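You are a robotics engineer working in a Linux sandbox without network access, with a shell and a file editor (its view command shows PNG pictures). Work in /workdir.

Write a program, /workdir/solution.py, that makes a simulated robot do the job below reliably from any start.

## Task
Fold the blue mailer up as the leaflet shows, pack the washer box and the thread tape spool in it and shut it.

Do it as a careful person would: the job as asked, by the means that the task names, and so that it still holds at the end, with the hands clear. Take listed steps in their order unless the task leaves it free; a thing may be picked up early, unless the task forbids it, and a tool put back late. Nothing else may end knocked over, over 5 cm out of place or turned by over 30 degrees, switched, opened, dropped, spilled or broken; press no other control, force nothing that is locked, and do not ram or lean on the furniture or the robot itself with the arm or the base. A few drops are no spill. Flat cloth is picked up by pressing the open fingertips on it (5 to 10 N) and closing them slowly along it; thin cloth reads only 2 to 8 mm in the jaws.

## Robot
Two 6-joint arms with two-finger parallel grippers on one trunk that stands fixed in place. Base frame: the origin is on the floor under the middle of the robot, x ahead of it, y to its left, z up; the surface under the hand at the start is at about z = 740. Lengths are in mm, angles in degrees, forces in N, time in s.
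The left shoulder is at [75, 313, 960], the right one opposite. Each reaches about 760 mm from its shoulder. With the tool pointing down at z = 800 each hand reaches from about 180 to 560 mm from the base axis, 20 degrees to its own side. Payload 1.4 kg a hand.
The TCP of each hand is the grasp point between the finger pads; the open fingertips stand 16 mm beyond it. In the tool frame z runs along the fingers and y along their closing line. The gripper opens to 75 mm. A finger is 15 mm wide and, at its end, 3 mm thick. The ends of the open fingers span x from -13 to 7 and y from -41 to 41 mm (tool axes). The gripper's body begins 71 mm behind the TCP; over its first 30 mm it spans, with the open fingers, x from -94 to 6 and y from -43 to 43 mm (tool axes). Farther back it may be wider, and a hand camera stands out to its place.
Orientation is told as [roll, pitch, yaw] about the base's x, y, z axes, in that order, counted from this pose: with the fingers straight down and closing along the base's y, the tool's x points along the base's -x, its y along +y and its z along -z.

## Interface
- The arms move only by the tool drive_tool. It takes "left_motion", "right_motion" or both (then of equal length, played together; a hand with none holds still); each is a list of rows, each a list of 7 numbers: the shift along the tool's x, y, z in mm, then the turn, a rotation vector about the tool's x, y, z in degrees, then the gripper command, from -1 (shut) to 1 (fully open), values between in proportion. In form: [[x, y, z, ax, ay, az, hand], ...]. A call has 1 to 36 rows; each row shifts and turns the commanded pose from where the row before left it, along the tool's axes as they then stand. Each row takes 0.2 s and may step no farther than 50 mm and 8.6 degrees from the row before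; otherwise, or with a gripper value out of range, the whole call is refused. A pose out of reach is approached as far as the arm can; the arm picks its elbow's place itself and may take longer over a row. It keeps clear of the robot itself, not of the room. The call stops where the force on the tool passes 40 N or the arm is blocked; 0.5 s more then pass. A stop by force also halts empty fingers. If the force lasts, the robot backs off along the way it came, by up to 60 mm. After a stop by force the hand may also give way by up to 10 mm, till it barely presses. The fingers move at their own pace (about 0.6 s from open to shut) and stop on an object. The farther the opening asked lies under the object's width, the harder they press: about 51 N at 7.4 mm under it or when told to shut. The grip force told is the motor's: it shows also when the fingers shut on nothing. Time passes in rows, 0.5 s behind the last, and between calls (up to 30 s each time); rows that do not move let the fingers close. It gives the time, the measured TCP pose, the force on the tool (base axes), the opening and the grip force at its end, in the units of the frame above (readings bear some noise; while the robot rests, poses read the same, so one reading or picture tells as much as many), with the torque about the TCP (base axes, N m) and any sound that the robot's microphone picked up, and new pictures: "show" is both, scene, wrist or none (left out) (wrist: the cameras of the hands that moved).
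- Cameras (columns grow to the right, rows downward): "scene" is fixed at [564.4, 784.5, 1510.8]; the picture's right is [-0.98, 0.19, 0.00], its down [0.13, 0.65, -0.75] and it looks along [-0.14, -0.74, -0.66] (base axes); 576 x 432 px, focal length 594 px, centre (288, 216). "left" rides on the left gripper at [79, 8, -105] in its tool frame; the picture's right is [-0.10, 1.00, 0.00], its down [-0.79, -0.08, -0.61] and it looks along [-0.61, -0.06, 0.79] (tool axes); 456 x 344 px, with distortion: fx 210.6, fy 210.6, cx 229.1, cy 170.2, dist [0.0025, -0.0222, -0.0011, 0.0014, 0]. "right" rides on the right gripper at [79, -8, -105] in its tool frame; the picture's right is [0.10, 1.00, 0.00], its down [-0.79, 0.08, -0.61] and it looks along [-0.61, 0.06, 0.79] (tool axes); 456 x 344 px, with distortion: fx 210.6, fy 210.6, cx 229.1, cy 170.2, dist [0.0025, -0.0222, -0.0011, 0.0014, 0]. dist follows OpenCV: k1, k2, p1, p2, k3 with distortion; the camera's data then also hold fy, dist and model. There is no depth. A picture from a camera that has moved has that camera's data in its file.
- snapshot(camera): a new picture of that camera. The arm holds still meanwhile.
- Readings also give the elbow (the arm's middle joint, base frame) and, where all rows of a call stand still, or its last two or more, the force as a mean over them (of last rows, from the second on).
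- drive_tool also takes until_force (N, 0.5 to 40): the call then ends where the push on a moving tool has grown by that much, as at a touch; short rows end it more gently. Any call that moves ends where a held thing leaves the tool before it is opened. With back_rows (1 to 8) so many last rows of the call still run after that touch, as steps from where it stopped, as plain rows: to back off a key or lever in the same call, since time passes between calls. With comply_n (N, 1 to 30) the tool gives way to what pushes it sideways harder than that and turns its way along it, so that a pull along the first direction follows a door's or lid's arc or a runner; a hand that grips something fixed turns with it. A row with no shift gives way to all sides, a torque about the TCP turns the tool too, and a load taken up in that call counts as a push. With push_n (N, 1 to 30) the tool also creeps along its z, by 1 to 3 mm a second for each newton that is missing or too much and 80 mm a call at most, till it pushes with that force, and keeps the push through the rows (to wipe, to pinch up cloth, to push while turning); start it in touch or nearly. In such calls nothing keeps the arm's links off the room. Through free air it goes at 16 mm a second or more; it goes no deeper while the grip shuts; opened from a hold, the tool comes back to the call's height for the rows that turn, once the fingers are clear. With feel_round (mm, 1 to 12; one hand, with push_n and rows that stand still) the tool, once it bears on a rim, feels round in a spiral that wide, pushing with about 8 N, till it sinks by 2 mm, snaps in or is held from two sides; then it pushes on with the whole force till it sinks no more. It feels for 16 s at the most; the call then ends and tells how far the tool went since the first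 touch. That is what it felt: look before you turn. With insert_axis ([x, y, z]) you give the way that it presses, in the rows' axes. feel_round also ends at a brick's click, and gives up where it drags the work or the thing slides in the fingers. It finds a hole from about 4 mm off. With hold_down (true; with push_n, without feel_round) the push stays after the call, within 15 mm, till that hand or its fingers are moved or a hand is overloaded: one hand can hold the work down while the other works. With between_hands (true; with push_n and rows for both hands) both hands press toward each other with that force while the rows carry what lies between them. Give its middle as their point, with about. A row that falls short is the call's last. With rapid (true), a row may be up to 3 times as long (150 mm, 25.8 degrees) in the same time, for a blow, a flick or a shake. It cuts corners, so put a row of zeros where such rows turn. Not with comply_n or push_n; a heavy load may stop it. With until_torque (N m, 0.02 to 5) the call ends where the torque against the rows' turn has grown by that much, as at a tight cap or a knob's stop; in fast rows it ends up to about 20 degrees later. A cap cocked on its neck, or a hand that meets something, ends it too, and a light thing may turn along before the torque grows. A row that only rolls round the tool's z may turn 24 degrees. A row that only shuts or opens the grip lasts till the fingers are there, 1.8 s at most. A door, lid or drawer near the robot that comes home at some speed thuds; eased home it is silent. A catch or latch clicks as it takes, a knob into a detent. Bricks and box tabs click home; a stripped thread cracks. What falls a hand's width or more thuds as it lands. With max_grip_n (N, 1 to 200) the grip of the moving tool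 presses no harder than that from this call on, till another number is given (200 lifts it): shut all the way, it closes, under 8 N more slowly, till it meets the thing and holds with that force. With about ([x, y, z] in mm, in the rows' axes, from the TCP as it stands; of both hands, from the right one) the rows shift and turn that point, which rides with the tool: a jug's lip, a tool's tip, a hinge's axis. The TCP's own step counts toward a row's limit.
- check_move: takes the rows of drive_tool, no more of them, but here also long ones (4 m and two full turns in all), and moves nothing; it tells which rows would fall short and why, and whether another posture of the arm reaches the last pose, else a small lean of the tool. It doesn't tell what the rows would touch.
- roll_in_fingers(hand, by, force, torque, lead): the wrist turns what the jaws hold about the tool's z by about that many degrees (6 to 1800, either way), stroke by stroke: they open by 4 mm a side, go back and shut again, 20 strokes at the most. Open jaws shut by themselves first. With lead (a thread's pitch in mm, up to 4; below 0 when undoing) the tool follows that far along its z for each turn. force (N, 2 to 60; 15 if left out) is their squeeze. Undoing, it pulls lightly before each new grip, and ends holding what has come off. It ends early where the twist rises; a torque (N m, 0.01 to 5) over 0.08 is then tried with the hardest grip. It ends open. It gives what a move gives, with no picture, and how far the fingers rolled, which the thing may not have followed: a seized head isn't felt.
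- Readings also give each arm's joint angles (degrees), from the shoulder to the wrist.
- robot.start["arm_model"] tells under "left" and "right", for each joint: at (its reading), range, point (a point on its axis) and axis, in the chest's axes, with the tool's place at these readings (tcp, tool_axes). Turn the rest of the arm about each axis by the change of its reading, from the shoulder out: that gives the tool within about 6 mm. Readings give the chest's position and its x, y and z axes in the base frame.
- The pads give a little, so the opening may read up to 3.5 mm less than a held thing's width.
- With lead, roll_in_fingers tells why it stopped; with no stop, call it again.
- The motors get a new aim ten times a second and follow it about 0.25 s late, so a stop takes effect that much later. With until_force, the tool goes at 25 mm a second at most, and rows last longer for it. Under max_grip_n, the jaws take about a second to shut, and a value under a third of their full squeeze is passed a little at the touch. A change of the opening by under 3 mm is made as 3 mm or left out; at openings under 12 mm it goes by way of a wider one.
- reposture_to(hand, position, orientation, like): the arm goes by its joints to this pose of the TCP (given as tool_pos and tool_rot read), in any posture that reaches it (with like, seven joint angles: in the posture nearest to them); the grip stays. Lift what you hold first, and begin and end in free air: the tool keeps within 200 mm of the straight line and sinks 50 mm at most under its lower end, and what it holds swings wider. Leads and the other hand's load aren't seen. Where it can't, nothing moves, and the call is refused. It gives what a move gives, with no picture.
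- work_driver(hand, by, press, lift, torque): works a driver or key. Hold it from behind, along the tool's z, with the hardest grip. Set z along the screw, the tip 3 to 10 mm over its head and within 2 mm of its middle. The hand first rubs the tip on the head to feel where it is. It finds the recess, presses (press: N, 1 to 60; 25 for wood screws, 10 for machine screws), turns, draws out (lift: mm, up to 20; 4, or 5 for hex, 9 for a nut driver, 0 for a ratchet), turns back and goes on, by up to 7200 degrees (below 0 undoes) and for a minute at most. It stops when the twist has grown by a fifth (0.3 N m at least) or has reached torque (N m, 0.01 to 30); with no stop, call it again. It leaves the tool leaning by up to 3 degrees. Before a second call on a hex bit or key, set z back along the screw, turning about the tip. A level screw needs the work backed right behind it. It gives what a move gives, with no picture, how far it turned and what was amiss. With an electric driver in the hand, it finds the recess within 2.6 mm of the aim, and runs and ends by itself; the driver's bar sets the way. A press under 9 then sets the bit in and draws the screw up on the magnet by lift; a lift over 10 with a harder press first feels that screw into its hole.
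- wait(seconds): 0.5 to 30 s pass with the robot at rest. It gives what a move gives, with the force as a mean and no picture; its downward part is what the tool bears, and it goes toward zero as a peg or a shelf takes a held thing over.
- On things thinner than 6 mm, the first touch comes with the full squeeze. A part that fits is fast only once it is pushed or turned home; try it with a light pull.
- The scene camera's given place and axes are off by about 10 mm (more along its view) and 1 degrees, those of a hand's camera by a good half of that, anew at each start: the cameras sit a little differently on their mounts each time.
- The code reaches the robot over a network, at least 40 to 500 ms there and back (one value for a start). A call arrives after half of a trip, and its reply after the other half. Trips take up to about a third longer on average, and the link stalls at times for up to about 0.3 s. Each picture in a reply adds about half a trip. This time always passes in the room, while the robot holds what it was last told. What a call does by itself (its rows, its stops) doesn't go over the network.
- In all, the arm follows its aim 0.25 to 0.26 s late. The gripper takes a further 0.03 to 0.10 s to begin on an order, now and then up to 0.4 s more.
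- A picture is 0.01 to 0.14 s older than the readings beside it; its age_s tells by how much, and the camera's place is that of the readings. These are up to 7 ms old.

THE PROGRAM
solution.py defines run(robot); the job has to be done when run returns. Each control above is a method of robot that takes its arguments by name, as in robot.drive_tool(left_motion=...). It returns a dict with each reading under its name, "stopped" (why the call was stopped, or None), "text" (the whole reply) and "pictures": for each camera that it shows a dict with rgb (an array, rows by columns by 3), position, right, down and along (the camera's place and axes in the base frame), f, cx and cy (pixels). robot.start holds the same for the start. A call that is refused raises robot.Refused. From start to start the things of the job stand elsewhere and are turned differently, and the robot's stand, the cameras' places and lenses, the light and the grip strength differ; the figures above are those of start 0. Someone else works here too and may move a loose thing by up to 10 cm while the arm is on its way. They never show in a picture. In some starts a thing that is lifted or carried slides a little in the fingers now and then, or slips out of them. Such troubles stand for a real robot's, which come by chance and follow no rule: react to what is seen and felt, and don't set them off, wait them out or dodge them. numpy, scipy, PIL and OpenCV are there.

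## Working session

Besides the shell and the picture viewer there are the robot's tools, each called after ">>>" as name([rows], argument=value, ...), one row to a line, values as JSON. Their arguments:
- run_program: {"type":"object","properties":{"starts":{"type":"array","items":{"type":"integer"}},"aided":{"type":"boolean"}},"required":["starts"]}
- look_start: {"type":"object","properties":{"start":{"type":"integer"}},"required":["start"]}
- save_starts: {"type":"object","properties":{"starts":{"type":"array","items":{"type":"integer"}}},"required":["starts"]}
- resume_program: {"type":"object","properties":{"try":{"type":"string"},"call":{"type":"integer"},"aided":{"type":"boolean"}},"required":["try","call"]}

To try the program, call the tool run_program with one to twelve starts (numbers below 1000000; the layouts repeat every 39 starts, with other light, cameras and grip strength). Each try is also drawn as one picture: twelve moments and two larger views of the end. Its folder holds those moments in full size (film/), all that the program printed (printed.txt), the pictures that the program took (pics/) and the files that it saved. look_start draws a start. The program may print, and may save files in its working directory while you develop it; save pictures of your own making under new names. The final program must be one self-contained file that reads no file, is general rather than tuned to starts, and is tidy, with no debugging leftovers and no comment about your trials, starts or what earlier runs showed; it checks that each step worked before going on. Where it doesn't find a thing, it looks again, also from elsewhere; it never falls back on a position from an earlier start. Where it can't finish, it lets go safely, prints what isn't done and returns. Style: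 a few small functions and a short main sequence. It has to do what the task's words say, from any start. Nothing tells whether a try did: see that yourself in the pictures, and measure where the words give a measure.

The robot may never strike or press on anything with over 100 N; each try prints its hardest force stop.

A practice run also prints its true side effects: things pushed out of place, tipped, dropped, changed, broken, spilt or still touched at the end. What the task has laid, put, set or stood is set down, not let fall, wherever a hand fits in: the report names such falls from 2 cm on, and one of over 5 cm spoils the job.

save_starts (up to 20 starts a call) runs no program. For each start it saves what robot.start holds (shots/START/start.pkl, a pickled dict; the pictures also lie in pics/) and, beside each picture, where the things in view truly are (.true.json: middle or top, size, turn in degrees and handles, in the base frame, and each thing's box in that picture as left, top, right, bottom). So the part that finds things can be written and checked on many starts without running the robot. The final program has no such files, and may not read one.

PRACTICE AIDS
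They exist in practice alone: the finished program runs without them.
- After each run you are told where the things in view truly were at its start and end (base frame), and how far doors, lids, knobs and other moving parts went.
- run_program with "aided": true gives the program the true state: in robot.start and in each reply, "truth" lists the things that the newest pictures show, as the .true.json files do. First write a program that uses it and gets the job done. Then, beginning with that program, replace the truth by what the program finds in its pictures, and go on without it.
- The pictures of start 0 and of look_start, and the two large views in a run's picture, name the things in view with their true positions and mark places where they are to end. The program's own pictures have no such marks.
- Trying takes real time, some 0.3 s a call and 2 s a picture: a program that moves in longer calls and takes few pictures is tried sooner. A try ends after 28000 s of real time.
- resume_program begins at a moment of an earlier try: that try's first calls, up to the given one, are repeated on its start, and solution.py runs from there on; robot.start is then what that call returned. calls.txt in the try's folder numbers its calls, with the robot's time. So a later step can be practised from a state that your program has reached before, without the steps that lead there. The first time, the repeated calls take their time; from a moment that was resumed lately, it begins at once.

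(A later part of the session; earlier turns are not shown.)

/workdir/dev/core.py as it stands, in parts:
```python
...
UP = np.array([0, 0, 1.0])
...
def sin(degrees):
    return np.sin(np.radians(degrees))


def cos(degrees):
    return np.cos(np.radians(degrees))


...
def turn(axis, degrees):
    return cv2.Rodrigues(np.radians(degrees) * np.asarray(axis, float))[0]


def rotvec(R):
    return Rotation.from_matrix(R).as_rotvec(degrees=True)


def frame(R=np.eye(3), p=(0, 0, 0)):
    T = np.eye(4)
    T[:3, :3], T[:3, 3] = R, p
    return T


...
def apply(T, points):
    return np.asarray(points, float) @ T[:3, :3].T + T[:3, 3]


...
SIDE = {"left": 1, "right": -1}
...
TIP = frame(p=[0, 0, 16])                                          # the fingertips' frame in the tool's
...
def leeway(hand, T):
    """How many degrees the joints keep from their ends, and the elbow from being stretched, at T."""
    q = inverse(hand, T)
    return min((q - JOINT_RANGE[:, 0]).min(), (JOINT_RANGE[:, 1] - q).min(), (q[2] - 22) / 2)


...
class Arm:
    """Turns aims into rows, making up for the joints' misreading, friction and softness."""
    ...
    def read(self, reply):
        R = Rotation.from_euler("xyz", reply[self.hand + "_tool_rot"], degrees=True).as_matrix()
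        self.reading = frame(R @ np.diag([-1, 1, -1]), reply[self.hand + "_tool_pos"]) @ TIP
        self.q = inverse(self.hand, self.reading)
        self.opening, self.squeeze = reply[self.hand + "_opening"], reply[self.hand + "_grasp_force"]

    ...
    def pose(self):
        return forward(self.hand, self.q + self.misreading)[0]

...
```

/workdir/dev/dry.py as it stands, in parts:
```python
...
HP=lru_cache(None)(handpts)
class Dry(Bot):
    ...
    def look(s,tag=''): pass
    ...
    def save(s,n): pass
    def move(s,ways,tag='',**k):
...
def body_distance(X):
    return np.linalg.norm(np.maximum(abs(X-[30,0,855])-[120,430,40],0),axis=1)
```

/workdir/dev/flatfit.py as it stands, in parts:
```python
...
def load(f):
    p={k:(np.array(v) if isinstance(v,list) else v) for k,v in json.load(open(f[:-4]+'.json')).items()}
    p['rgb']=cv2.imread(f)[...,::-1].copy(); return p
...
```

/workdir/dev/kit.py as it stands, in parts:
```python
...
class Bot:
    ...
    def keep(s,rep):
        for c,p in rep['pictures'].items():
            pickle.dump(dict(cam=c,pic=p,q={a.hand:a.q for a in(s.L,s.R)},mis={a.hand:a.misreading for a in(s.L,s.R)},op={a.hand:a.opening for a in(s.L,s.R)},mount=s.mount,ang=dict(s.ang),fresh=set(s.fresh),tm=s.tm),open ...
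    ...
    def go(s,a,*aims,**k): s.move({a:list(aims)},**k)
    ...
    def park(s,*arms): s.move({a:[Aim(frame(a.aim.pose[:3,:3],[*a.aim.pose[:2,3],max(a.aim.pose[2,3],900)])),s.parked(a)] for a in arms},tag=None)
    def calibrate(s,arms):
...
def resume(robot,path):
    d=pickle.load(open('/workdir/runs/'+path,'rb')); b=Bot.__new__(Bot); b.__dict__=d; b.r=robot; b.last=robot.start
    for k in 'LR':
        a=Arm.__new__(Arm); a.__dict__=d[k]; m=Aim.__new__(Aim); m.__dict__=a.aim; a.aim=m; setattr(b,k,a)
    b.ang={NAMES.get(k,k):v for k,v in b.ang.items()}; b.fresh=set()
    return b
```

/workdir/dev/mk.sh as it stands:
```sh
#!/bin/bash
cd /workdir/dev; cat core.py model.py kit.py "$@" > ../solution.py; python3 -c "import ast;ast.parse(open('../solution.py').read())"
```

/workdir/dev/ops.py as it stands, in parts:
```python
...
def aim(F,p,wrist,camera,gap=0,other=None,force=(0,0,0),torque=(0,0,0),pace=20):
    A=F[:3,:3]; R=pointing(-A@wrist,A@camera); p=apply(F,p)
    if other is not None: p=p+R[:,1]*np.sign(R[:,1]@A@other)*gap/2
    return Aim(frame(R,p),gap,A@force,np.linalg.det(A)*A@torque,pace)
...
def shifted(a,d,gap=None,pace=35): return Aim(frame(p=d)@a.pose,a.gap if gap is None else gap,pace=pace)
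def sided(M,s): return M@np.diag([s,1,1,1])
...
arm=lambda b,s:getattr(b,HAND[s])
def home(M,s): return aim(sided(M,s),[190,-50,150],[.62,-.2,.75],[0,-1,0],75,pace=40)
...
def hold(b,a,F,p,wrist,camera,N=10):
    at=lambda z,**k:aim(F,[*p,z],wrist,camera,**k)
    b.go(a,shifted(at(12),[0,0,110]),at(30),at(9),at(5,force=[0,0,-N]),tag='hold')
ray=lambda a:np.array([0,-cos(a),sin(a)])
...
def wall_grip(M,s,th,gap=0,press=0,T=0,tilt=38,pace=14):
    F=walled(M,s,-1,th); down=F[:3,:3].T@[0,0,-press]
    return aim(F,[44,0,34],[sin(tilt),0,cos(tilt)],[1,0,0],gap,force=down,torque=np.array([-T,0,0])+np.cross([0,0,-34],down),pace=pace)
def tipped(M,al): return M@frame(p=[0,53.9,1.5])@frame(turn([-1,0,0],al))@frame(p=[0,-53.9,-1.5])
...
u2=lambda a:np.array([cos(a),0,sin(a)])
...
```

View /workdir/tmp/lay0.png

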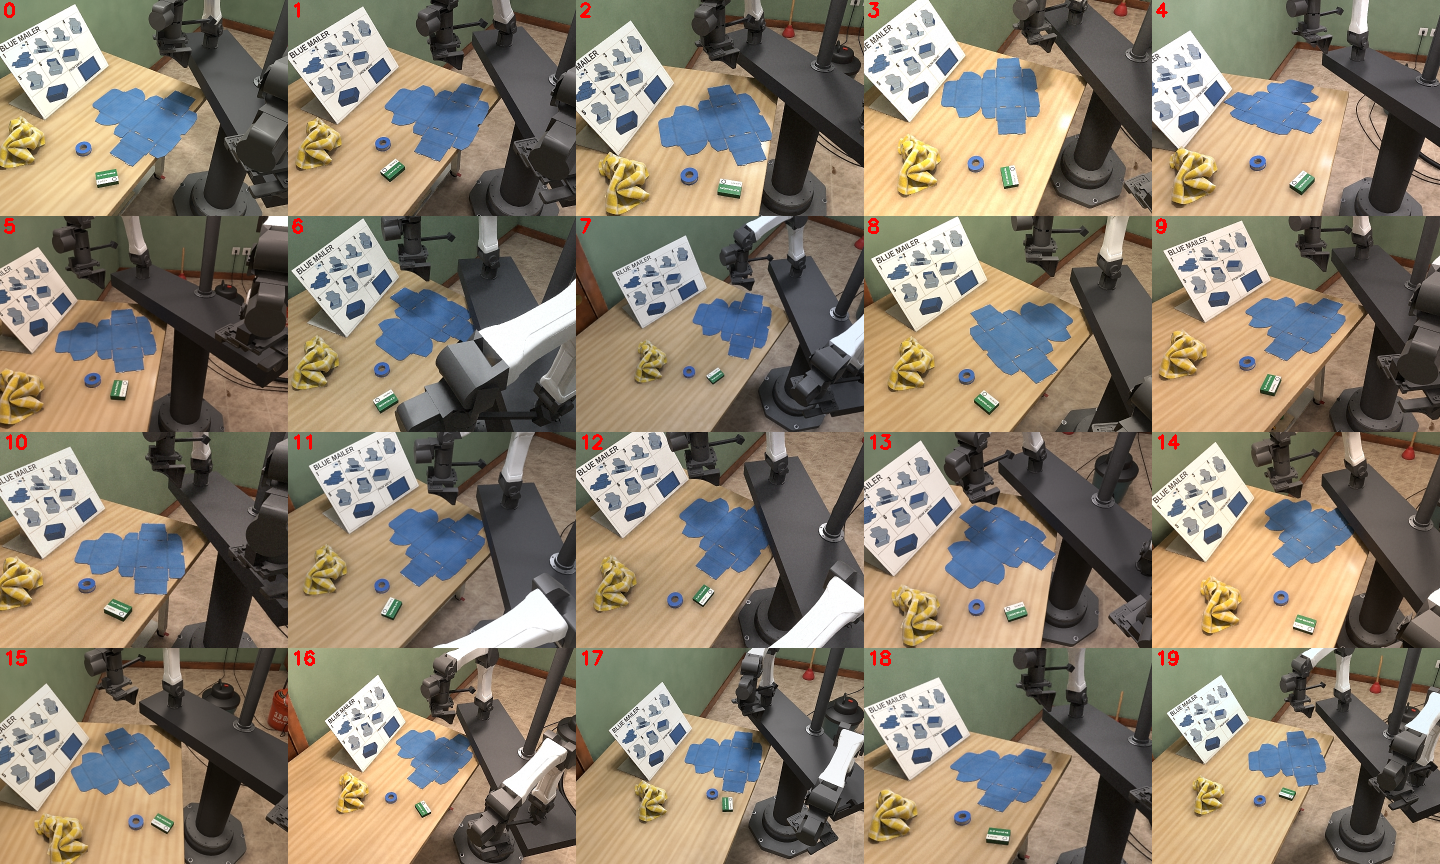

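View /workdir/tmp/lay1.png

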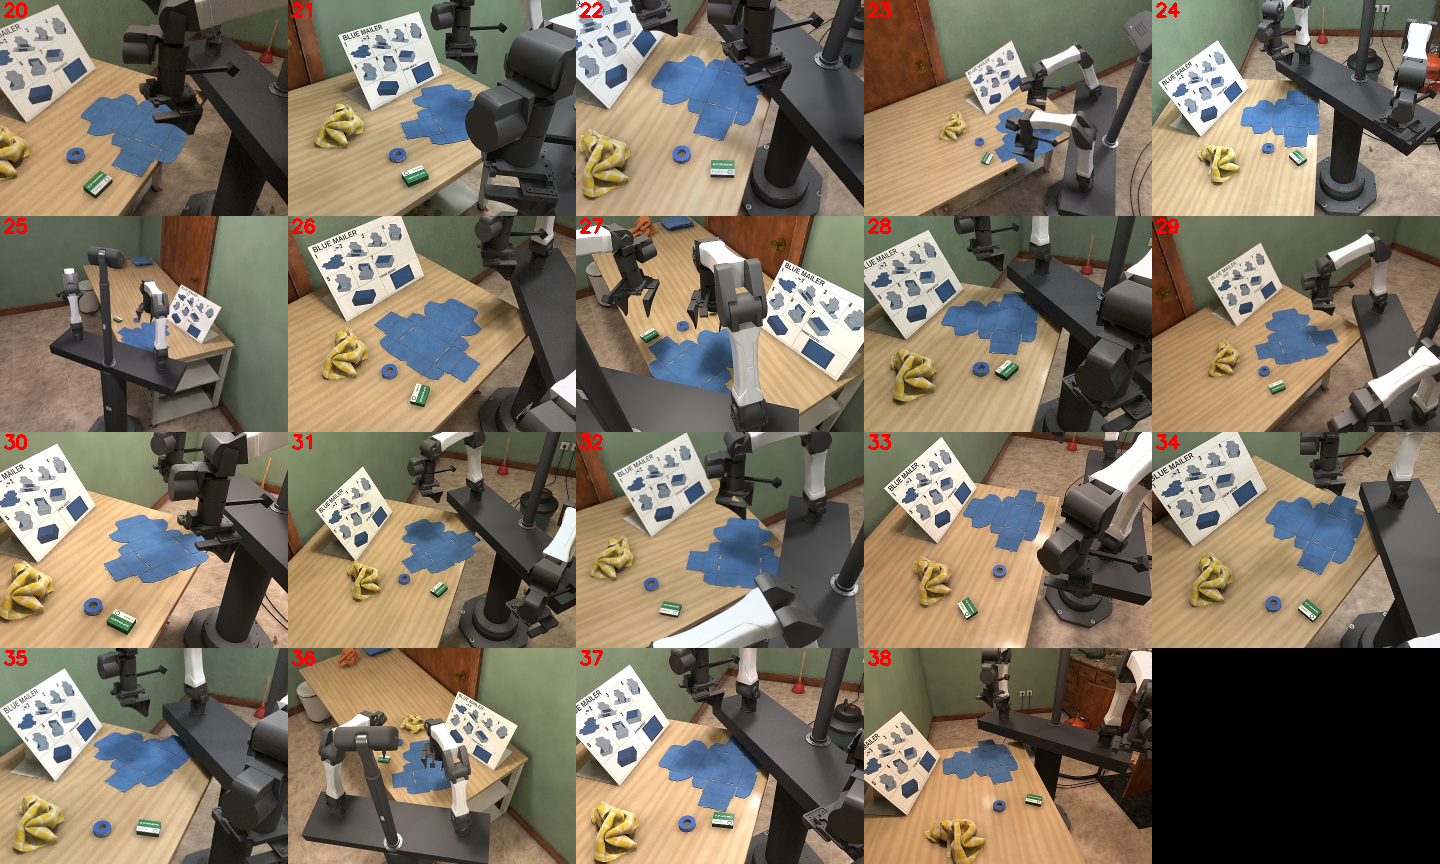

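```bash
cd /workdir/dev
cat > t14.py <<'E'
exec(open('/workdir/dev/dry.py').read())
import pickle
ms=[]
for k in range(39):
    s=pickle.load(open('/workdir/shots/%d/start.pkl'%k,'rb')); p=s['pictures']['left']; a=Arm('left',s)
    m=inv(a.reading@inv(TIP))@frame(np.c_[p['right'],p['down'],p['along']],p['position']); ms.append(np.r_[m[:3,3],rotvec(m[:3,:3]),p['f'],p['dist'][0]*100,p['dist'][1]*100,s['left_tool_pos'],s['right_tool_pos']])
np.set_printoptions(precision=1)
print(np.mean(ms,0),np.std(ms,0),np.min(ms,0),np.max(ms,0),sep='\n')
def score(M):
    x=-48; out={}
    def hook(al):
        n=np.array([0,sin(al),cos(al)])
        return aim(M,np.array([x,53.9,1.5])+165.8*ray(al)-1.5*n-25*ray(max(al,55)),ray(55),[-1,0,0],55,UP)
    A={'hook':[shifted(hook(0),M[:3,:3]@[0,-28,-6])]+[hook(a) for a in (0,30,60,90,116)],
       'pinch':[wall_grip(tipped(M,al),-1,ph-al,tilt=24) for al,ph in((66,64),(35,62),(0,65),(0,85))]}
    for k,v in A.items(): out[k]=min(leeway('left',a.pose) for a in v)
    out['body']=min(body_distance(np.vstack([apply(a.pose,v) for v in HP(50).values()])).min() for v in A.values() for a in v)
    out['hold']=leeway('right',aim(M,[55,84,5],[.3,.68,.66],[1,0,0]).pose)
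    return out
for D in (151,220,285):
  for yaw in (-112,-122,-132):
    row=[]
    for t in (80,140,200,260,320):
        n=np.array([.707,-.707,0]); R=turn(UP,yaw); P=n*0+np.array([.707,.707,0])*t
        c=P+n*(D-45-(R@[-48,-112,0])@n); s=score(frame(R,c+[0,0,740])); row.append('(%3.0f,%4.0f) %3.0f %3.0f %3.0f b%3.0f'%(*c[:2],s['hook'],s['pinch'],s['hold'],s['body']))
    print(D,yaw,' | '.join(row))
E
python3 t14.py
```

```text
[  79.2    7.7 -103.9  -28.4  -31.4   91.8  210.6    0.2   -2.2  295.3  419.7  973.1  309.4 -181.2  975.4]
[  0.5   0.5   0.2   0.1   0.1   0.1   0.    0.    0.   46.1 116.2  26.4  29.5  92.4  25.9]
[  78.3    6.9 -104.3  -28.6  -31.5   91.6  210.6    0.2   -2.2  158.5   89.   949.5  256.  -461.8  949.5]
[  80.     8.7 -103.5  -28.3  -31.3   91.9  210.6    0.2   -2.2  378.2  574.7 1023.6  375.6  -44.  1027.1]
151 -112 (218,-105)  31  33  29 b  0 | (260, -62)  34  26  24 b  0 | (302, -20)  26  22  17 b  0 | (345,  23)  18  22   2 b  0 | (387,  65)  14  26  -8 b  0
151 -122 (216,-103)  31  30  39 b  0 | (259, -61)  27  24  37 b  0 | (301, -18)  18  23  32 b  0 | (344,  24)  12  25  23 b  0 | (386,  67)  11  16   5 b  4
151 -132 (212, -99)  28  28  45 b  0 | (255, -57)  18  25  42 b  0 | (297, -14)  11  26  41 b  0 | (340,  28)   8  13  34 b  0 | (382,  70)  11  -1  24 b 22
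220 -112 (266,-153)  16  43  16 b  0 | (309,-111)  21  42  10 b  0 | (351, -68)  23  38  -1 b  0 | (394, -26)  24  39 -15 b  0 | (436,  16)  23  35 -13 b 36
220 -122 (265,-152)  16  42  25 b  0 | (307,-110)  21  41  21 b  0 | (350, -67)  24  40  16 b  0 | (392, -25)  24  31   5 b 10 | (435,  18)  23  21  -7 b 52
220 -132 (261,-148)  18  41  35 b  0 | (304,-106)  22  37  35 b  0 | (346, -63)  25  28  33 b  0 | (388, -21)  24  17  25 b 29 | (431,  22)  20   6  11 b 71
285 -112 (312,-199)  -4  32   2 b  0 | (355,-157)  -4  34  -8 b  0 | (397,-114)  -4  35 -21 b  0 | (440, -72)  -4  34 -19 b 40 | (482, -30)  -4  31 -17 b 82
285 -122 (311,-198)  -4  31  11 b  0 | (353,-155)  -4  33   6 b  0 | (396,-113)  -4  33  -4 b 14 | (438, -71)  -4  31 -14 b 56 | (481, -28)  -4  25 -11 b 98
285 -132 (307,-194)  -4  30  21 b  0 | (349,-152)  -4  31  20 b  0 | (392,-109)   1  29  16 b 32 | (434, -67)   4  19   8 b 75 | (477, -24)  -2  10  -4 b117
```

```bash
cd /workdir/dev; cat > t14.py <<'E'
exec(open('/workdir/dev/dry.py').read())
def score(M,H=68,x=-55):
    out={}
    def hook(al):
        n=np.array([0,sin(al),cos(al)])
        return aim(M,np.array([x,53.9,1.5])+165.8*ray(al)-1.5*n-np.interp(al,[0,60],[14,24])*ray(max(al,H)),ray(H),[-1,0,0],75,UP)
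    A={'hook':[shifted(hook(0),M[:3,:3]@[0,-20,-3])]+[hook(a) for a in (0,30,60,90,116)],
       'pinch':[wall_grip(tipped(M,al),-1,ph-al,tilt=24) for al,ph in((66,64),(35,62),(0,65),(0,85))]}
    for k,v in A.items(): out[k]=min(leeway('left',a.pose) for a in v)
    out['body']=min(body_distance(np.vstack([apply(a.pose,v) for v in HP(50).values()])).min() for v in A.values() for a in v)
    out['hold']=min(leeway('right',aim(M,[55,84,z],[.55,.62,.56],[1,0,0]).pose) for z in (5,90))
    return out
for D in (151,220,285):
  for yaw in (-122,-130,-138):
    row=[]
    for t in (140,200,260,320):
        n=np.array([.707,-.707,0]); R=turn(UP,yaw); P=n*0+np.array([.707,.707,0])*t
        c=P+n*(D-35-(R@[-55,-112,0])@n); s=score(frame(R,c+[0,0,740])); row.append('(%3.0f,%4.0f) %3.0f %3.0f %3.0f b%3.0f'%(*c[:2],s['hook'],s['pinch'],s['hold'],s['body']))
    print(D,yaw,' | '.join(row))
for yaw in (-90,-105,-122):
    row=[]
    for y in (0,60,120):
        R=turn(UP,yaw); c=np.array([270-35-(R@[-55,-112,0])[0],y,0]); s=score(frame(R,c+[0,0,740])); row.append('(%3.0f,%4.0f) %3.0f %3.0f %3.0f b%3.0f'%(*c[:2],s['hook'],s['pinch'],s['hold'],s['body']))
    print(33,yaw,' | '.join(row))
M=frame(turn(UP,-137),[364,16,740]); a=aim(M,np.array([-48,53.9,1.5])+165.8*ray(0)-25*ray(55)+[0,-28,-7.5],ray(55),[-1,0,0],55,UP); print(body_distance(np.vstack([apply(a.pose,v) for v in HP(50).values()])).min())
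E
python3 t14.py
```

```text
151 -122 (267, -69)  19  27  34 b  0 | (309, -27)  21  26  33 b  0 | (352,  16)  21  28  32 b 17 | (394,  58)  19  17  23 b 60
151 -130 (263, -65)  19  27  33 b  0 | (306, -23)  22  27  32 b  0 | (348,  20)  22  17  32 b 29 | (391,  62)  19   4  33 b 71
151 -138 (258, -60)  20  28  32 b  0 | (300, -18)  23  18  33 b  1 | (343,  25)  20   4  34 b 39 | (385,  67)   7  -9  36 b 81
220 -122 (316,-118)  -4  42  17 b  0 | (358, -75)  -4  40  18 b 24 | (401, -33)  -4  32  16 b 66 | (443,  10)  -4  22   7 b108
220 -130 (312,-114)  -4  39  29 b  0 | (354, -72)  -4  31  33 b 35 | (397, -29)  -4  20  32 b 77 | (439,  13)  -4  10  24 b119
220 -138 (307,-109)  -4  30  33 b  6 | (349, -66)  -4  19  32 b 45 | (392, -24)  -4   8  32 b 88 | (434,  18)  -4  -3  33 b130
285 -122 (362,-164)  -4  30   1 b 27 | (404,-121)  -4  30  -1 b 70 | (446, -79)  -4  29 -16 b112 | (489, -36)  -4  25 -11 b154
285 -130 (358,-160)  -4  29  13 b 38 | (400,-118)  -4  28  16 b 81 | (443, -75)  -4  23  16 b123 | (485, -33)  -4  14   7 b165
285 -138 (353,-155)  -4  27  26 b 49 | (395,-112)  -4  20  33 b 91 | (438, -70)  -4  11  31 b134 | (480, -28)  -4   2  24 b176
33 -90 (347,   0)  24  28 -29 b  0 | (347,  60)  31  17 -23 b  0 | (347, 120)  21   8 -18 b  0
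33 -105 (329,   0)  25  22   4 b  0 | (329,  60)  22  13  10 b  0 | (329, 120)  10   7   9 b  0
33 -122 (301,   0)  24  20  32 b  0 | (301,  60)  12  13  32 b  0 | (301, 120)   2   8  34 b  0
17.785306508817825
```

```bash
cd /workdir/dev
cat > e29.py <<'E'
def survey(b):
    for tip,z,x in (([320,130,1000],[-.3,0,-1],[-1,.3,0]),([430,170,1000],[.1,0,-1],[-1,.3,0]),([400,400,1000],[.1,.1,-1],[-1,-.2,0])):
        b.move({a:[aim(sided(frame(turn(UP,-90)),-SIDE[a.hand])@frame(turn(UP,90))@np.diag([1,-1,1,1]),tip,-np.array(z),x,75,pace=45)] for a in (b.L,b.R)},tag=None)
        for a in (b.L,b.R): b.n+=1; b.keep(b.r.snapshot(camera=a.hand))
def extra(b):
    M=b.M; W=frame(turn(UP,-90),[400,np.clip(M[1,3],-100,0),740])
    for f in (lambda s:home(W,s),lambda s:aim(sided(W,s),[130,30,110],u2(25),[0,0,-1],75,pace=40),lambda s:aim(sided(W,s),[130,0,60],u2(40)+[0,-.6,0],[0,-1,0],75,pace=40)):
        b.move({arm(b,s):[f(s)] for s in (1,-1)},tag=None)
        for a in (b.L,b.R): b.n+=1; b.keep(b.r.snapshot(camera=a.hand))
    b.park(b.L,b.R)
def swing2(b,top=116):
    L,R,M=b.L,b.R,b.M; x=-52
    hold(b,R,M,[55,84],[.55,.62,.56],[1,0,0],N=12)
    def hook(al,N=0,F=0,under=0,out=0,down=0,pace=14):
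        n=np.array([0,sin(al),cos(al)]); H=np.interp(al,[0,60,116],[78,66,52])
        return aim(M,np.array([x,53.9,1.5])+(165.8+out)*ray(al)-1.5*n-under*ray(max(al,H)),ray(H),[-1,0,0],66,UP,F*n-N*ray(al)-down*UP,pace=pace)
    a=hook(0,out=9)
    b.go(L,shifted(a,[0,0,130],pace=40),shifted(a,[0,0,20],pace=25),hook(0,out=9,down=2,pace=8),show='wrist',tag='table')
    b.go(L,hook(0,N=5,down=1.5,pace=6),show='wrist',tag='edge')
    b.go(L,hook(4,N=4,F=1,pace=8),show='both',tag='a4')
    b.go(L,hook(12,N=4,F=1.3),hook(25,N=4,F=1.3),show='both',tag='a25')
    b.go(L,hook(40,N=3,F=1.3,under=6),hook(55,N=2,F=1.3,under=16),show='both',tag='a55')
    b.go(L,hook(70,N=1,F=1.3,under=24),*[hook(al,F=1.4,under=25) for al in (85,100,top)],show='both',tag='top')
def run(robot):
    b=Bot(robot); survey(b); b.park(b.L,b.R); b.calibrate((b.L,b.R)); extra(b); b.look('cal'); b.save('cal')
    if abs(b.tm['yaw']+130)<10: swing2(b)
E
cat > t15.py <<'E'
exec(open('/workdir/dev/dry.py').read()); exec(open('/workdir/dev/e29.py').read())
b=Dry(frame(turn(UP,-135),[421,-96,740]),{}); b.keep=lambda r:0
class Rb: snapshot=lambda s,**k:0
b.r=Rb(); b.park=lambda *a:0; survey(b); print(b.L.aim.pose,b.R.aim.pose); extra(b); b.skip={'front','back'}; swing2(b)
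E
python3 t15.py; ./mk.sh ops.py e29.py
```

```text
-       lr J4=-16@1.0
-       lr J4=-13@0.2
-       lr J4=-1@0.2
[[  -1.   -0.    0.  400.]
 [  -0.    1.    0.  400.]
 [  -0.    0.   -1. 1000.]
 [   0.    0.    0.    1.]] [[  -1.    0.    0.  400.]
 [   0.    1.   -0. -400.]
 [  -0.   -0.   -1. 1000.]
 [   0.    0.    0.    1.]]
-       rl 
-       rl J6=3@1.0
-       rl 
hold    r 
table   l 
edge    l 
a4      l 
a25     l 
a55     l 
top     l J3=-0@4.0
```

```bash
cd /workdir/dev; python3 - <<'E'
s=open('e29.py').read()
a=s.index('    for tip,z,x'); b=s.index('        for a in (b.L,b.R): b.n+=1')
s=s[:a]+'''    for tip,w,x in (([350,340,970],[-.2,0,1],[-.2,1,0]),([380,140,970],[-.2,.25,1],[-.2,1,0]),([450,260,960],[-.35,0,1],[-1,0,0])):
        b.move({a:[aim(np.diag([1,SIDE[a.hand],1,1]),tip,np.array(w),x,75,pace=45)] for a in (b.L,b.R)},tag=None)
'''+s[b:]
s=s.replace('[78,66,52]','[78,64,44]').replace('u2(25),[0,0,-1]','u2(28),[0,0,-1]')
open('e29.py','w').write(s)
E
python3 t15.py | grep -v '\['; ./mk.sh ops.py e29.py
```

```text
-       lr J4=-8@0.1 body=47@0.1
-       lr 
-       lr 
-       rl 
-       rl J6=7@1.0
-       rl 
hold    r 
table   l 
edge    l 
a4      l 
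a25     l 
a55     l 
top     l 
```

>>> run_program(starts=[18,22,33,4], aided=true)

```text
start 18: the program ran to its end; ended at 84 s after 48 calls; force stops 0; side effects: returns back is still touched; picture: runs/046_start18/film.png
truly, at the start (base frame, mm): blue mailer middle [421.0, -96.0, 741.0], turned -135.0 degrees; washer box middle [581.0, 189.0, 749.0], turned 152.0 degrees; blue mailer inside top [424.0, -99.0, 743.0], turned -135.0 degrees; thread tape spool middle [665.0, 78.0, 748.0], turned 45.0 degrees; blue mailer right front ear middle [287.0, -115.0, 741.0], turned to -0.0 degrees (shut 90.0, open 0.0); blue mailer right outer wall middle [338.0, -179.0, 741.0], turned to -0.0 degrees (shut 90.0, open 0.0); blue mailer right wall top middle [315.0, -202.0, 741.0], turned to 0.0 degrees (shut 90.0, open 0.0); blue mailer front wall middle [363.0, -37.0, 741.0], turned to 0.0 degrees (shut 90.0, open 0.0); blue mailer right inner wall middle [293.0, -224.0, 741.0], turned to 0.0 degrees (shut 90.0, open 0.0); blue mailer right back ear middle [402.0, -230.0, 741.0], turned to 0.0 degrees (shut 90.0, open 0.0); blue mailer back wall middle [480.0, -155.0, 741.0], turned to -0.0 degrees (shut 90.0, open 0.0); blue mailer left front ear middle [440.0, 39.0, 741.0], turned to -0.0 degrees (shut 90.0, open 0.0); blue mailer left outer wall middle [504.0, -13.0, 741.0], turned to -0.0 degrees (shut 90.0, open 0.0); blue mailer right lid wing middle [468.0, -282.0, 741.0], turned to 0.0 degrees (shut 90.0, open 0.0); blue mailer lid middle [537.0, -212.0, 741.0], turned to -0.0 degrees (shut 90.0, open 0.0); blue mailer left back ear middle [556.0, -77.0, 741.0], turned to 0.0 degrees (shut 90.0, open 0.0)
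truly, at the end (base frame, mm): blue mailer middle [421.0, -96.0, 742.0], turned -135.0 degrees; washer box middle [581.0, 189.0, 749.0], turned 152.0 degrees; blue mailer inside top [424.0, -99.0, 743.0], turned -135.0 degrees; thread tape spool middle [665.0, 78.0, 748.0], turned 45.0 degrees; blue mailer right back ear middle [402.0, -230.0, 742.0], turned to 0.1 degrees (shut 90.0, open 0.0); blue mailer back wall middle [480.0, -155.0, 741.0], turned to 0.1 degrees (shut 90.0, open 0.0); blue mailer right lid wing middle [468.0, -282.0, 742.0], turned to 0.1 degrees (shut 90.0, open 0.0); blue mailer lid middle [537.0, -212.0, 741.0], turned to 0.0 degrees (shut 90.0, open 0.0); blue mailer right outer wall middle [338.0, -179.0, 742.0], turned to 0.0 degrees (shut 90.0, open 0.0); blue mailer right wall top middle [315.0, -202.0, 742.0], turned to -0.0 degrees (shut 90.0, open 0.0); blue mailer right inner wall middle [293.0, -224.0, 742.0], turned to -0.0 degrees (shut 90.0, open 0.0); blue mailer tuck flap middle [592.0, -267.0, 742.0], turned to -0.0 degrees (shut 90.0, open 0.0); blue mailer left lid wing middle [607.0, -144.0, 742.0], turned to 0.0 degrees (shut 90.0, open 0.0); blue mailer left back ear middle [556.0, -77.0, 742.0], turned to 0.0 degrees (shut 90.0, open 0.0); blue mailer right front ear middle [287.0, -115.0, 742.0], turned to 0.0 degrees (shut 90.0, open 0.0); blue mailer front wall middle [363.0, -37.0, 742.0], turned to -0.1 degrees (shut 90.0, open 0.0)
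truly, parts that move: blue mailer right front ear turns from 90 (shut) to 0 (open) degrees: -0 at the start, -0 to -0 on the way, 0 at the end; blue mailer right outer wall turns from 90 (shut) to 0 (open) degrees: -0 at the start, -0 to -0 on the way, 0 at the end; blue mailer right wall top turns from 90 (shut) to 0 (open) degrees: 0 at the start, 0 to 0 on the way, -0 at the end; blue mailer front wall turns from 90 (shut) to 0 (open) degrees: 0 at the start, -0.1 to 0 on the way, -0.1 at the end; blue mailer right inner wall turns from 90 (shut) to 0 (open) degrees: 0 at the start, 0 to 0 on the way, -0 at the end; blue mailer right back ear turns from 90 (shut) to 0 (open) degrees: 0 at the start, 0 to 0.1 on the way, 0.1 at the end; blue mailer back wall turns from 90 (shut) to 0 (open) degrees: -0 at the start, -0 to 0.1 on the way, 0.1 at the end; blue mailer left front ear turns from 90 (shut) to 0 (open) degrees: -0 at the start, -0 to -0 on the way, 0 at the end
  !leeway left [47.6 72.1 13.8 88.4 90.   0. ]
calib left [ 0.3 -0.7 -1.8 -0.2  0.  -0. ] 117 0.09
  !leeway left [ 45.7  76.   13.8  85.4  65.7 -68.1]
  !leeway left [ 49.6  76.   13.8  85.4 114.3  68.1]
calib right [-1.5 -7.3  6.3 -0.1  0.1  0.2] 115 0.09
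offsets [ 0.  -0.2  0.9 -0.7  0.9  4.5  0.4 -1.8  2.2 -2.7  0.4  1.8 -0.2  0.7  0.2] 8 rms 1.1
look cal 41
        [421.0, -96.0, 741.0] -135.0 0
== saved cal call 41
#42 hold r p [56.9 83.1  6.5] e [ 1.9 -0.9  1.5] r [ 0. -1.  1.] F [ -0.7   0.7 -11.5] o 0.0 g 44.1
#43 table l p [-50.  -95.9   6.5] e [ 2.  -7.3 -0.4] r [-1.  0. -0.] F [-0.6  1.4 -4.4] o 65.9 g 0.1
        [421.0, -96.0, 742.0] -135.0 0
#44 edge l p [-49.6 -44.1  23. ] e [ 2.4 35.5 16.1] r [ 7.  0. -1.] F [-0.1  1.9 -2.3] o 65.9 g 0.0
        [421.0, -96.0, 742.0] -135.0 0
#45 a4 l p [-49.4 -42.5  38.1] e [ 2.6 37.  19.1] r [ 8.  0. -1.] F [-0.1  0.6 -0.8] o 65.9 g 0.0
        [421.0, -96.0, 742.0] -135.0 0
#46 a25 l p [-48.6 -33.9  97.2] e [ 3.4 31.6 16.8] r [ 7.  0. -1.] F [-0.1  0.8 -1.3] o 65.9 g 0.1
        [421.0, -96.0, 742.0] -135.0 0
#47 a55 l p [-50.2   6.  140.7] e [ 1.8 11.7  4.9] r [ 3.  0. -1.] F [ 0.   0.3 -0.7] o 65.9 g 0.0
        [421.0, -96.0, 742.0] -135.0 0
#48 top l p [-50.9 138.6 152.4] e [ 1.1  1.4 -0. ] r [ 0.  0. -0.] F [-0.1  1.4 -0.8] o 65.9 g 0.1
        [421.0, -96.0, 742.0] -135.0 0

start 22: the program ran to its end; ended at 75 s after 44 calls; force stops 0; side effects: returns back is still touched; picture: runs/046_start22/film.png
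truly, at the start (base frame, mm): blue mailer middle [244.0, -131.0, 741.0], turned -135.0 degrees; washer box middle [404.0, 137.0, 749.0], turned 151.0 degrees; blue mailer inside top [247.0, -134.0, 743.0], turned -135.0 degrees; thread tape spool middle [488.0, 42.0, 748.0], turned 45.0 degrees; blue mailer lid middle [361.0, -248.0, 741.0], turned to -0.0 degrees (shut 90.0, open 0.0); blue mailer tuck flap middle [415.0, -302.0, 741.0], turned to -0.0 degrees (shut 90.0, open 0.0); blue mailer right lid wing middle [292.0, -317.0, 741.0], turned to 0.0 degrees (shut 90.0, open 0.0); blue mailer left lid wing middle [430.0, -179.0, 741.0], turned to 0.0 degrees (shut 90.0, open 0.0); blue mailer back wall middle [303.0, -190.0, 741.0], turned to -0.0 degrees (shut 90.0, open 0.0); blue mailer right back ear middle [225.0, -266.0, 741.0], turned to 0.0 degrees (shut 90.0, open 0.0); blue mailer left back ear middle [379.0, -112.0, 741.0], turned to 0.0 degrees (shut 90.0, open 0.0); leaflet middle [554.0, -441.0, 873.0], turned -135.0 degrees; blue mailer left front ear middle [263.0, 3.0, 741.0], turned to -0.0 degrees (shut 90.0, open 0.0); blue mailer right outer wall middle [161.0, -214.0, 741.0], turned to -0.0 degrees (shut 90.0, open 0.0); blue mailer left inner wall middle [373.0, -3.0, 741.0], turned to 0.0 degrees (shut 90.0, open 0.0); blue mailer left wall top middle [350.0, -25.0, 741.0], turned to 0.0 degrees (shut 90.0, open 0.0)
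truly, at the end (base frame, mm): blue mailer middle [244.0, -131.0, 742.0], turned -135.0 degrees; washer box middle [404.0, 137.0, 749.0], turned 151.0 degrees; blue mailer inside top [247.0, -134.0, 743.0], turned -135.0 degrees; thread tape spool middle [488.0, 42.0, 748.0], turned 45.0 degrees; blue mailer back wall middle [303.0, -190.0, 741.0], turned to -0.0 degrees (shut 90.0, open 0.0); blue mailer right back ear middle [225.0, -266.0, 742.0], turned to 0.1 degrees (shut 90.0, open 0.0); blue mailer right lid wing middle [292.0, -317.0, 742.0], turned to 0.0 degrees (shut 90.0, open 0.0); blue mailer lid middle [361.0, -248.0, 741.0], turned to 0.0 degrees (shut 90.0, open 0.0); blue mailer right outer wall middle [161.0, -214.0, 742.0], turned to 0.0 degrees (shut 90.0, open 0.0); blue mailer front wall middle [186.0, -73.0, 742.0], turned to -0.0 degrees (shut 90.0, open 0.0); blue mailer left front ear middle [263.0, 3.0, 742.0], turned to -0.0 degrees (shut 90.0, open 0.0); blue mailer right wall top middle [138.0, -237.0, 742.0], turned to -0.0 degrees (shut 90.0, open 0.0); blue mailer tuck flap middle [415.0, -302.0, 742.0], turned to -0.0 degrees (shut 90.0, open 0.0); blue mailer right inner wall middle [116.0, -260.0, 742.0], turned to -0.0 degrees (shut 90.0, open 0.0); blue mailer left outer wall middle [327.0, -48.0, 742.0], turned to -0.0 degrees (shut 90.0, open 0.0); blue mailer left back ear middle [379.0, -112.0, 742.0], turned to 0.0 degrees (shut 90.0, open 0.0)
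truly, parts that move: blue mailer lid turns from 90 (shut) to 0 (open) degrees: -0 at the start, -0 to -0 on the way, 0 at the end; blue mailer tuck flap turns from 90 (shut) to 0 (open) degrees: -0 at the start, -0 to -0 on the way, -0 at the end; blue mailer right lid wing turns from 90 (shut) to 0 (open) degrees: 0 at the start, 0 to 0 on the way, 0 at the end; blue mailer left lid wing turns from 90 (shut) to 0 (open) degrees: 0 at the start, 0 to 0 on the way, 0 at the end; blue mailer back wall turns from 90 (shut) to 0 (open) degrees: -0 at the start, -0 to -0 on the way, -0 at the end; blue mailer right back ear turns from 90 (shut) to 0 (open) degrees: 0 at the start, 0 to 0.1 on the way, 0.1 at the end; blue mailer left back ear turns from 90 (shut) to 0 (open) degrees: 0 at the start, 0 to 0 on the way, 0 at the end; blue mailer left front ear turns from 90 (shut) to 0 (open) degrees: -0 at the start, -0 to -0 on the way, -0 at the end
calib left [ 9.5  1.4  1.4 -0.3  0.3 -0.2] 117 0.10
calib right [-1.3  4.1 -1.4  0.1  0.  -0.2] 114 0.08
offsets [-0.4  1.  -0.5  1.7  1.5 -3.4 -0.1  2.1 -1.6  1.9  1.5 -3.   0.2 -1.1  0. ] 8 rms 1.3
look cal 41
        [244.0, -131.0, 741.0] -135.0 0
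== saved cal call 41
#42 hold r p [56.  92.3 -2.8] e [ 1.   8.3 -7.8] r [ 3. -0.  1.] F [-0.3 -0.2 -9.8] o 0.0 g 40.1
  TEXT 43 left hand out of reach, approached as far as the arm can: row 22 (row 22: the arm would meet the robot's body; short by 14.0 mm and 0.0 degrees) ['stopped', 'text', 'time_s', 'left hand out of reach, approached as far as the arm can', "left joints allow a turn about the tool's z of", 'truth', 'pictures']
  !! None [('left hand out of reach, approached as far as the arm can', "row 22 (row 22: the arm would meet the robot's body; short by 14.0 mm and 0.0 degrees)")]
#43 STOP l p [-50.2 -87.5 108. ] e [0. 0. 0.] r [0. 0. 0.] F [ 0.2 -0.5  0.8] o 66.0 g 0.0
#43 STOP r p [56.  92.1 -2.8] e [0. 0. 0.] r [0. 0. 0.] F [-0.1 -0.9 -0.8] o 0.0 g 40.8
        [244.0, -131.0, 742.0] -135.0 0

start 33: the program ran to its end; ended at 35 s after 23 calls; force stops 1, the hardest at 40 N; side effects: none; picture: runs/046_start33/film.png
truly, at the start (base frame, mm): blue mailer middle [437.0, 83.0, 741.0], turned -90.0 degrees; washer box middle [489.0, 586.0, 749.0], turned 142.0 degrees; blue mailer inside top [441.0, 83.0, 743.0], turned -90.0 degrees; thread tape spool middle [429.0, 409.0, 748.0], turned 73.0 degrees; blue mailer right inner wall middle [436.0, -98.0, 741.0], turned to 0.0 degrees (shut 90.0, open 0.0); blue mailer right wall top middle [436.0, -67.0, 741.0], turned to 0.0 degrees (shut 90.0, open 0.0); blue mailer right front ear middle [355.0, -25.0, 741.0], turned to -0.0 degrees (shut 90.0, open 0.0); blue mailer right outer wall middle [436.0, -34.0, 741.0], turned to -0.0 degrees (shut 90.0, open 0.0); blue mailer right back ear middle [518.0, -26.0, 741.0], turned to 0.0 degrees (shut 90.0, open 0.0)
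truly, at the end (base frame, mm): blue mailer middle [437.0, 83.0, 741.0], turned -90.0 degrees; washer box middle [489.0, 586.0, 749.0], turned 142.0 degrees; blue mailer inside top [441.0, 83.0, 743.0], turned -90.0 degrees; thread tape spool middle [429.0, 409.0, 748.0], turned 73.0 degrees; blue mailer right outer wall middle [436.0, -34.0, 741.0], turned to -0.0 degrees (shut 90.0, open 0.0); blue mailer front wall middle [355.0, 84.0, 741.0], turned to 0.0 degrees (shut 90.0, open 0.0); blue mailer right front ear middle [355.0, -25.0, 741.0], turned to -0.0 degrees (shut 90.0, open 0.0); blue mailer back wall middle [520.0, 83.0, 741.0], turned to -0.0 degrees (shut 90.0, open 0.0); blue mailer right wall top middle [436.0, -67.0, 741.0], turned to 0.0 degrees (shut 90.0, open 0.0); blue mailer right back ear middle [518.0, -26.0, 741.0], turned to 0.0 degrees (shut 90.0, open 0.0); blue mailer right inner wall middle [436.0, -98.0, 741.0], turned to 0.0 degrees (shut 90.0, open 0.0); blue mailer left outer wall middle [438.0, 201.0, 741.0], turned to -0.0 degrees (shut 90.0, open 0.0); blue mailer left front ear middle [356.0, 192.0, 741.0], turned to -0.0 degrees (shut 90.0, open 0.0); blue mailer left back ear middle [520.0, 191.0, 741.0], turned to 0.0 degrees (shut 90.0, open 0.0); blue mailer lid middle [602.0, 82.0, 741.0], turned to -0.0 degrees (shut 90.0, open 0.0); blue mailer right lid wing middle [602.0, -16.0, 741.0], turned to 0.0 degrees (shut 90.0, open 0.0)
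truly, parts that move: blue mailer right inner wall turns from 90 (shut) to 0 (open) degrees: 0 at the start, 0 to 0 on the way, 0 at the end; blue mailer right wall top turns from 90 (shut) to 0 (open) degrees: 0 at the start, 0 to 0 on the way, 0 at the end; blue mailer right front ear turns from 90 (shut) to 0 (open) degrees: -0 at the start, -0 to -0 on the way, -0 at the end; blue mailer right outer wall turns from 90 (shut) to 0 (open) degrees: -0 at the start, -0 to -0 on the way, -0 at the end; blue mailer right back ear turns from 90 (shut) to 0 (open) degrees: 0 at the start, 0 to 0 on the way, 0 at the end; blue mailer left inner wall turns from 90 (shut) to 0 (open) degrees: 0 at the start, 0 to 0 on the way, 0 at the end; blue mailer left wall top turns from 90 (shut) to 0 (open) degrees: 0 at the start, 0 to 0 on the way, 0 at the end; blue mailer left front ear turns from 90 (shut) to 0 (open) degrees: -0 at the start, -0 to -0 on the way, -0 at the end
calib left [ 0.8 -1.7  2.6 -0.   0.2 -0.3] 117 0.08
  !leeway right [45.5 72.1 13.8 88.4 90.  -0. ]
calib right [ 0.5 -0.2 -7.   0.3  0.1 -0.1] 115 0.09
  !leeway right [ 47.4  76.   13.8  85.4 114.3  68.1]
  TEXT 22 stops so far: 1, the hardest at 40 N ['stopped', 'text', 'time_s', "right joints allow a turn about the tool's z of", 'stops so far', 'stopped in row 3 (right hand)', 'truth', 'pictures']
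  TEXT 22 stopped in row 3 (right hand): the force on the tool passed its limit at 40 N (the readings are from after the stop); the commanded pose is now the me ['stopped', 'text', 'time_s', "right joints allow a turn about the tool's z of", 'stops so far', 'stopped in row 3 (right hand)', 'truth', 'pictures']
  !! stopped in row 3 (right hand): the force on the tool passed its limit at 40 N (the readings are from after the stop); the commanded pose is now the measured one []
#22 STOP l p [-274.9 -167.8  190.7] e [0. 0. 0.] r [0. 0. 0.] F [-0.2  0.3  0.9] o 75.0 g 0.0
#22 STOP r p [12.5 -7.9 71.6] e [0. 0. 0.] r [0. 0. 0.] F [ 0.1 -0.2  0.6] o 75.0 g 0.0
        [437.0, 83.0, 741.0] -90.0 0

start 4: the program ran to its end; ended at 57 s after 41 calls; force stops 0; side effects: none; picture: runs/046_start4/film.png
truly, at the start (base frame, mm): blue mailer middle [519.0, -269.0, 741.0], turned 121.0 degrees; washer box middle [595.0, 117.0, 749.0], turned 22.0 degrees; blue mailer inside top [515.0, -271.0, 743.0], turned 121.0 degrees; thread tape spool middle [679.0, -20.0, 748.0], turned 55.0 degrees; blue mailer right lid wing middle [327.0, -271.0, 741.0], turned to 0.0 degrees (shut 90.0, open 0.0); blue mailer right back ear middle [393.0, -218.0, 741.0], turned to 0.0 degrees (shut 90.0, open 0.0); blue mailer lid middle [378.0, -354.0, 741.0], turned to -0.0 degrees (shut 90.0, open 0.0); blue mailer tuck flap middle [312.0, -395.0, 741.0], turned to -0.0 degrees (shut 90.0, open 0.0); blue mailer back wall middle [448.0, -312.0, 741.0], turned to -0.0 degrees (shut 90.0, open 0.0); blue mailer right outer wall middle [458.0, -168.0, 741.0], turned to -0.0 degrees (shut 90.0, open 0.0); blue mailer right wall top middle [441.0, -141.0, 741.0],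 turned to 0.0 degrees (shut 90.0, open 0.0); blue mailer right inner wall middle [424.0, -114.0, 741.0], turned to 0.0 degrees (shut 90.0, open 0.0); blue mailer left lid wing middle [429.0, -438.0, 741.0], turned to 0.0 degrees (shut 90.0, open 0.0); blue mailer left back ear middle [505.0, -404.0, 741.0], turned to 0.0 degrees (shut 90.0, open 0.0); blue mailer right front ear middle [532.0, -134.0, 741.0], turned to -0.0 degrees (shut 90.0, open 0.0); blue mailer front wall middle [589.0, -226.0, 741.0], turned to 0.0 degrees (shut 90.0, open 0.0)
truly, at the end (base frame, mm): blue mailer middle [519.0, -269.0, 741.0], turned 121.0 degrees; washer box middle [595.0, 117.0, 749.0], turned 22.0 degrees; blue mailer inside top [515.0, -271.0, 743.0], turned 121.0 degrees; thread tape spool middle [679.0, -20.0, 748.0], turned 55.0 degrees; blue mailer tuck flap middle [312.0, -395.0, 741.0], turned to -0.0 degrees (shut 90.0, open 0.0); blue mailer right lid wing middle [327.0, -271.0, 741.0], turned to 0.0 degrees (shut 90.0, open 0.0); blue mailer lid middle [378.0, -354.0, 741.0], turned to -0.0 degrees (shut 90.0, open 0.0); blue mailer left lid wing middle [429.0, -438.0, 741.0], turned to 0.0 degrees (shut 90.0, open 0.0); blue mailer back wall middle [448.0, -312.0, 741.0], turned to -0.0 degrees (shut 90.0, open 0.0); blue mailer right back ear middle [393.0, -218.0, 741.0], turned to 0.0 degrees (shut 90.0, open 0.0); blue mailer left back ear middle [505.0, -404.0, 741.0], turned to 0.0 degrees (shut 90.0, open 0.0); blue mailer right outer wall middle [458.0, -168.0, 741.0], turned to -0.0 degrees (shut 90.0, open 0.0); blue mailer right wall top middle [441.0, -141.0, 741.0], turned to 0.0 degrees (shut 90.0, open 0.0); blue mailer right inner wall middle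 [424.0, -114.0, 741.0], turned to 0.0 degrees (shut 90.0, open 0.0); blue mailer left outer wall middle [580.0, -369.0, 741.0], turned to -0.0 degrees (shut 90.0, open 0.0); blue mailer left wall top middle [597.0, -397.0, 741.0], turned to 0.0 degrees (shut 90.0, open 0.0)
truly, parts that move: blue mailer right lid wing turns from 90 (shut) to 0 (open) degrees: 0 at the start, 0 to 0 on the way, 0 at the end; blue mailer right back ear turns from 90 (shut) to 0 (open) degrees: 0 at the start, 0 to 0 on the way, 0 at the end; blue mailer lid turns from 90 (shut) to 0 (open) degrees: -0 at the start, -0 to -0 on the way, -0 at the end; blue mailer tuck flap turns from 90 (shut) to 0 (open) degrees: -0 at the start, -0 to -0 on the way, -0 at the end; blue mailer back wall turns from 90 (shut) to 0 (open) degrees: -0 at the start, -0 to -0 on the way, -0 at the end; blue mailer right outer wall turns from 90 (shut) to 0 (open) degrees: -0 at the start, -0 to -0 on the way, -0 at the end; blue mailer right wall top turns from 90 (shut) to 0 (open) degrees: 0 at the start, 0 to 0 on the way, 0 at the end; blue mailer right inner wall turns from 90 (shut) to 0 (open) degrees: 0 at the start, 0 to 0 on the way, 0 at the end
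  !leeway left [51.1 76.7 13.8 83.8 90.  -0. ]
calib left [-0.7 -2.2 -2.9  0.1 -0.1 -0.2] 117 0.09
  !leeway left [ 49.7  79.7  13.8  81.4  65.7 -67.6]
  !leeway left [ 52.5  79.7  13.8  81.4 114.3  67.6]
  !leeway left [51.1 80.  13.8 59.7 90.  -0. ]
  !leeway left [51.1 72.9 13.8 66.7 90.  -0. ]
calib right [ 3.4 -7.1 -4.6  0.   0.5 -0.3] 117 0.12
offsets [-0.5  0.4  0.2  1.   0.1  0.1  0.   0.1 -0.2  0.5 -0.2 -2.1  1.   0.2  0.4] 8 rms 1.1
look cal 41
        [519.0, -269.0, 741.0] 121.0 0
== saved cal call 41
```

```bash
cd /workdir/dev
cat > e30.py <<'E'
def swing2(b,top=116):
    L,R,M=b.L,b.R,b.M; x=-52
    def hook(al,N=0,F=0,under=0,out=0,down=0,pace=14):
        n=np.array([0,sin(al),cos(al)]); H=np.interp(al,[0,60,116],[82,64,44])
        return aim(M,np.array([x,53.9,1.5])+(165.8+out)*ray(al)-1.5*n-under*ray(max(al,H)),ray(H),[-1,0,0],72,UP,F*n-N*ray(al)-down*UP,pace=pace)
    def tip(): print('      outer tip',apply(inv(M)@L.pose(),[[0,s*L.opening/2,0] for s in(1,-1)]).ravel())
    a=hook(0,out=7)
    b.go(L,shifted(a,[0,0,130],pace=40),shifted(a,[0,0,20],pace=25),shifted(a,[0,0,5],pace=8),tag='above'); tip()
    b.go(L,hook(0,out=7,down=4.5,pace=8),show='wrist',tag='table'); tip()
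    b.go(L,hook(0,out=3,N=4,down=4.5,pace=6),tag='edge0'); tip()
    b.go(L,hook(0,N=7.5,down=4.5,pace=6),show='wrist',tag='edge'); tip()
    b.go(L,hook(0,N=5,down=1,pace=6),tag='ease'); tip()
    b.go(L,hook(4,N=4.5,F=1,pace=8),show='both',tag='a4'); tip()
    b.go(L,hook(12,N=4,F=1.3),hook(25,N=4,F=1.3),show='both',tag='a25')
    b.go(L,hook(40,N=3,F=1.3,under=6),hook(55,N=2,F=1.3,under=16),show='both',tag='a55')
    b.go(L,hook(70,N=1,F=1.3,under=24),*[hook(al,F=1.4,under=25) for al in (85,100,top)],show='both',tag='top')
def run(robot):
    b=resume(robot,'046_start18/st_42.pkl'); swing2(b)
E
./mk.sh ops.py e30.py; ls ../runs/046_start18/v0* | xargs -n1 basename | tr '\n' ' '; python3 - <<'E'
import pickle,cv2,numpy as np,glob
rows=[]
for k in (18,22,33,4):
    fs=sorted(glob.glob('/workdir/runs/046_start%d/v0*.pkl'%k))[:6]
    rows.append(np.hstack([cv2.resize(pickle.load(open(f,'rb'))['pic']['rgb'][...,::-1],None,fx=.62,fy=.62,interpolation=cv2.INTER_AREA) for f in fs]))
cv2.imwrite('/workdir/tmp/a.png',np.vstack(rows))
E
```

```text
v002_left.pkl v003_right.pkl v005_left.pkl v006_right.pkl v008_left.pkl v009_right.pkl v012_left.pkl v014_left.pkl v016_left.pkl v018_left.pkl v021_right.pkl v023_right.pkl v025_right.pkl v027_right.pkl v030_left.pkl v031_right.pkl v033_left.pkl v034_right.pkl v036_left.pkl v037_right.pkl v039_left.pkl v040_right.pkl v041_scene.pkl v043_left.pkl v044_left.pkl v045_left.pkl v045_scene.pkl v046_left.pkl v046_scene.pkl v047_left.pkl v047_scene.pkl v048_left.pkl v048_scene.pkl 
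```

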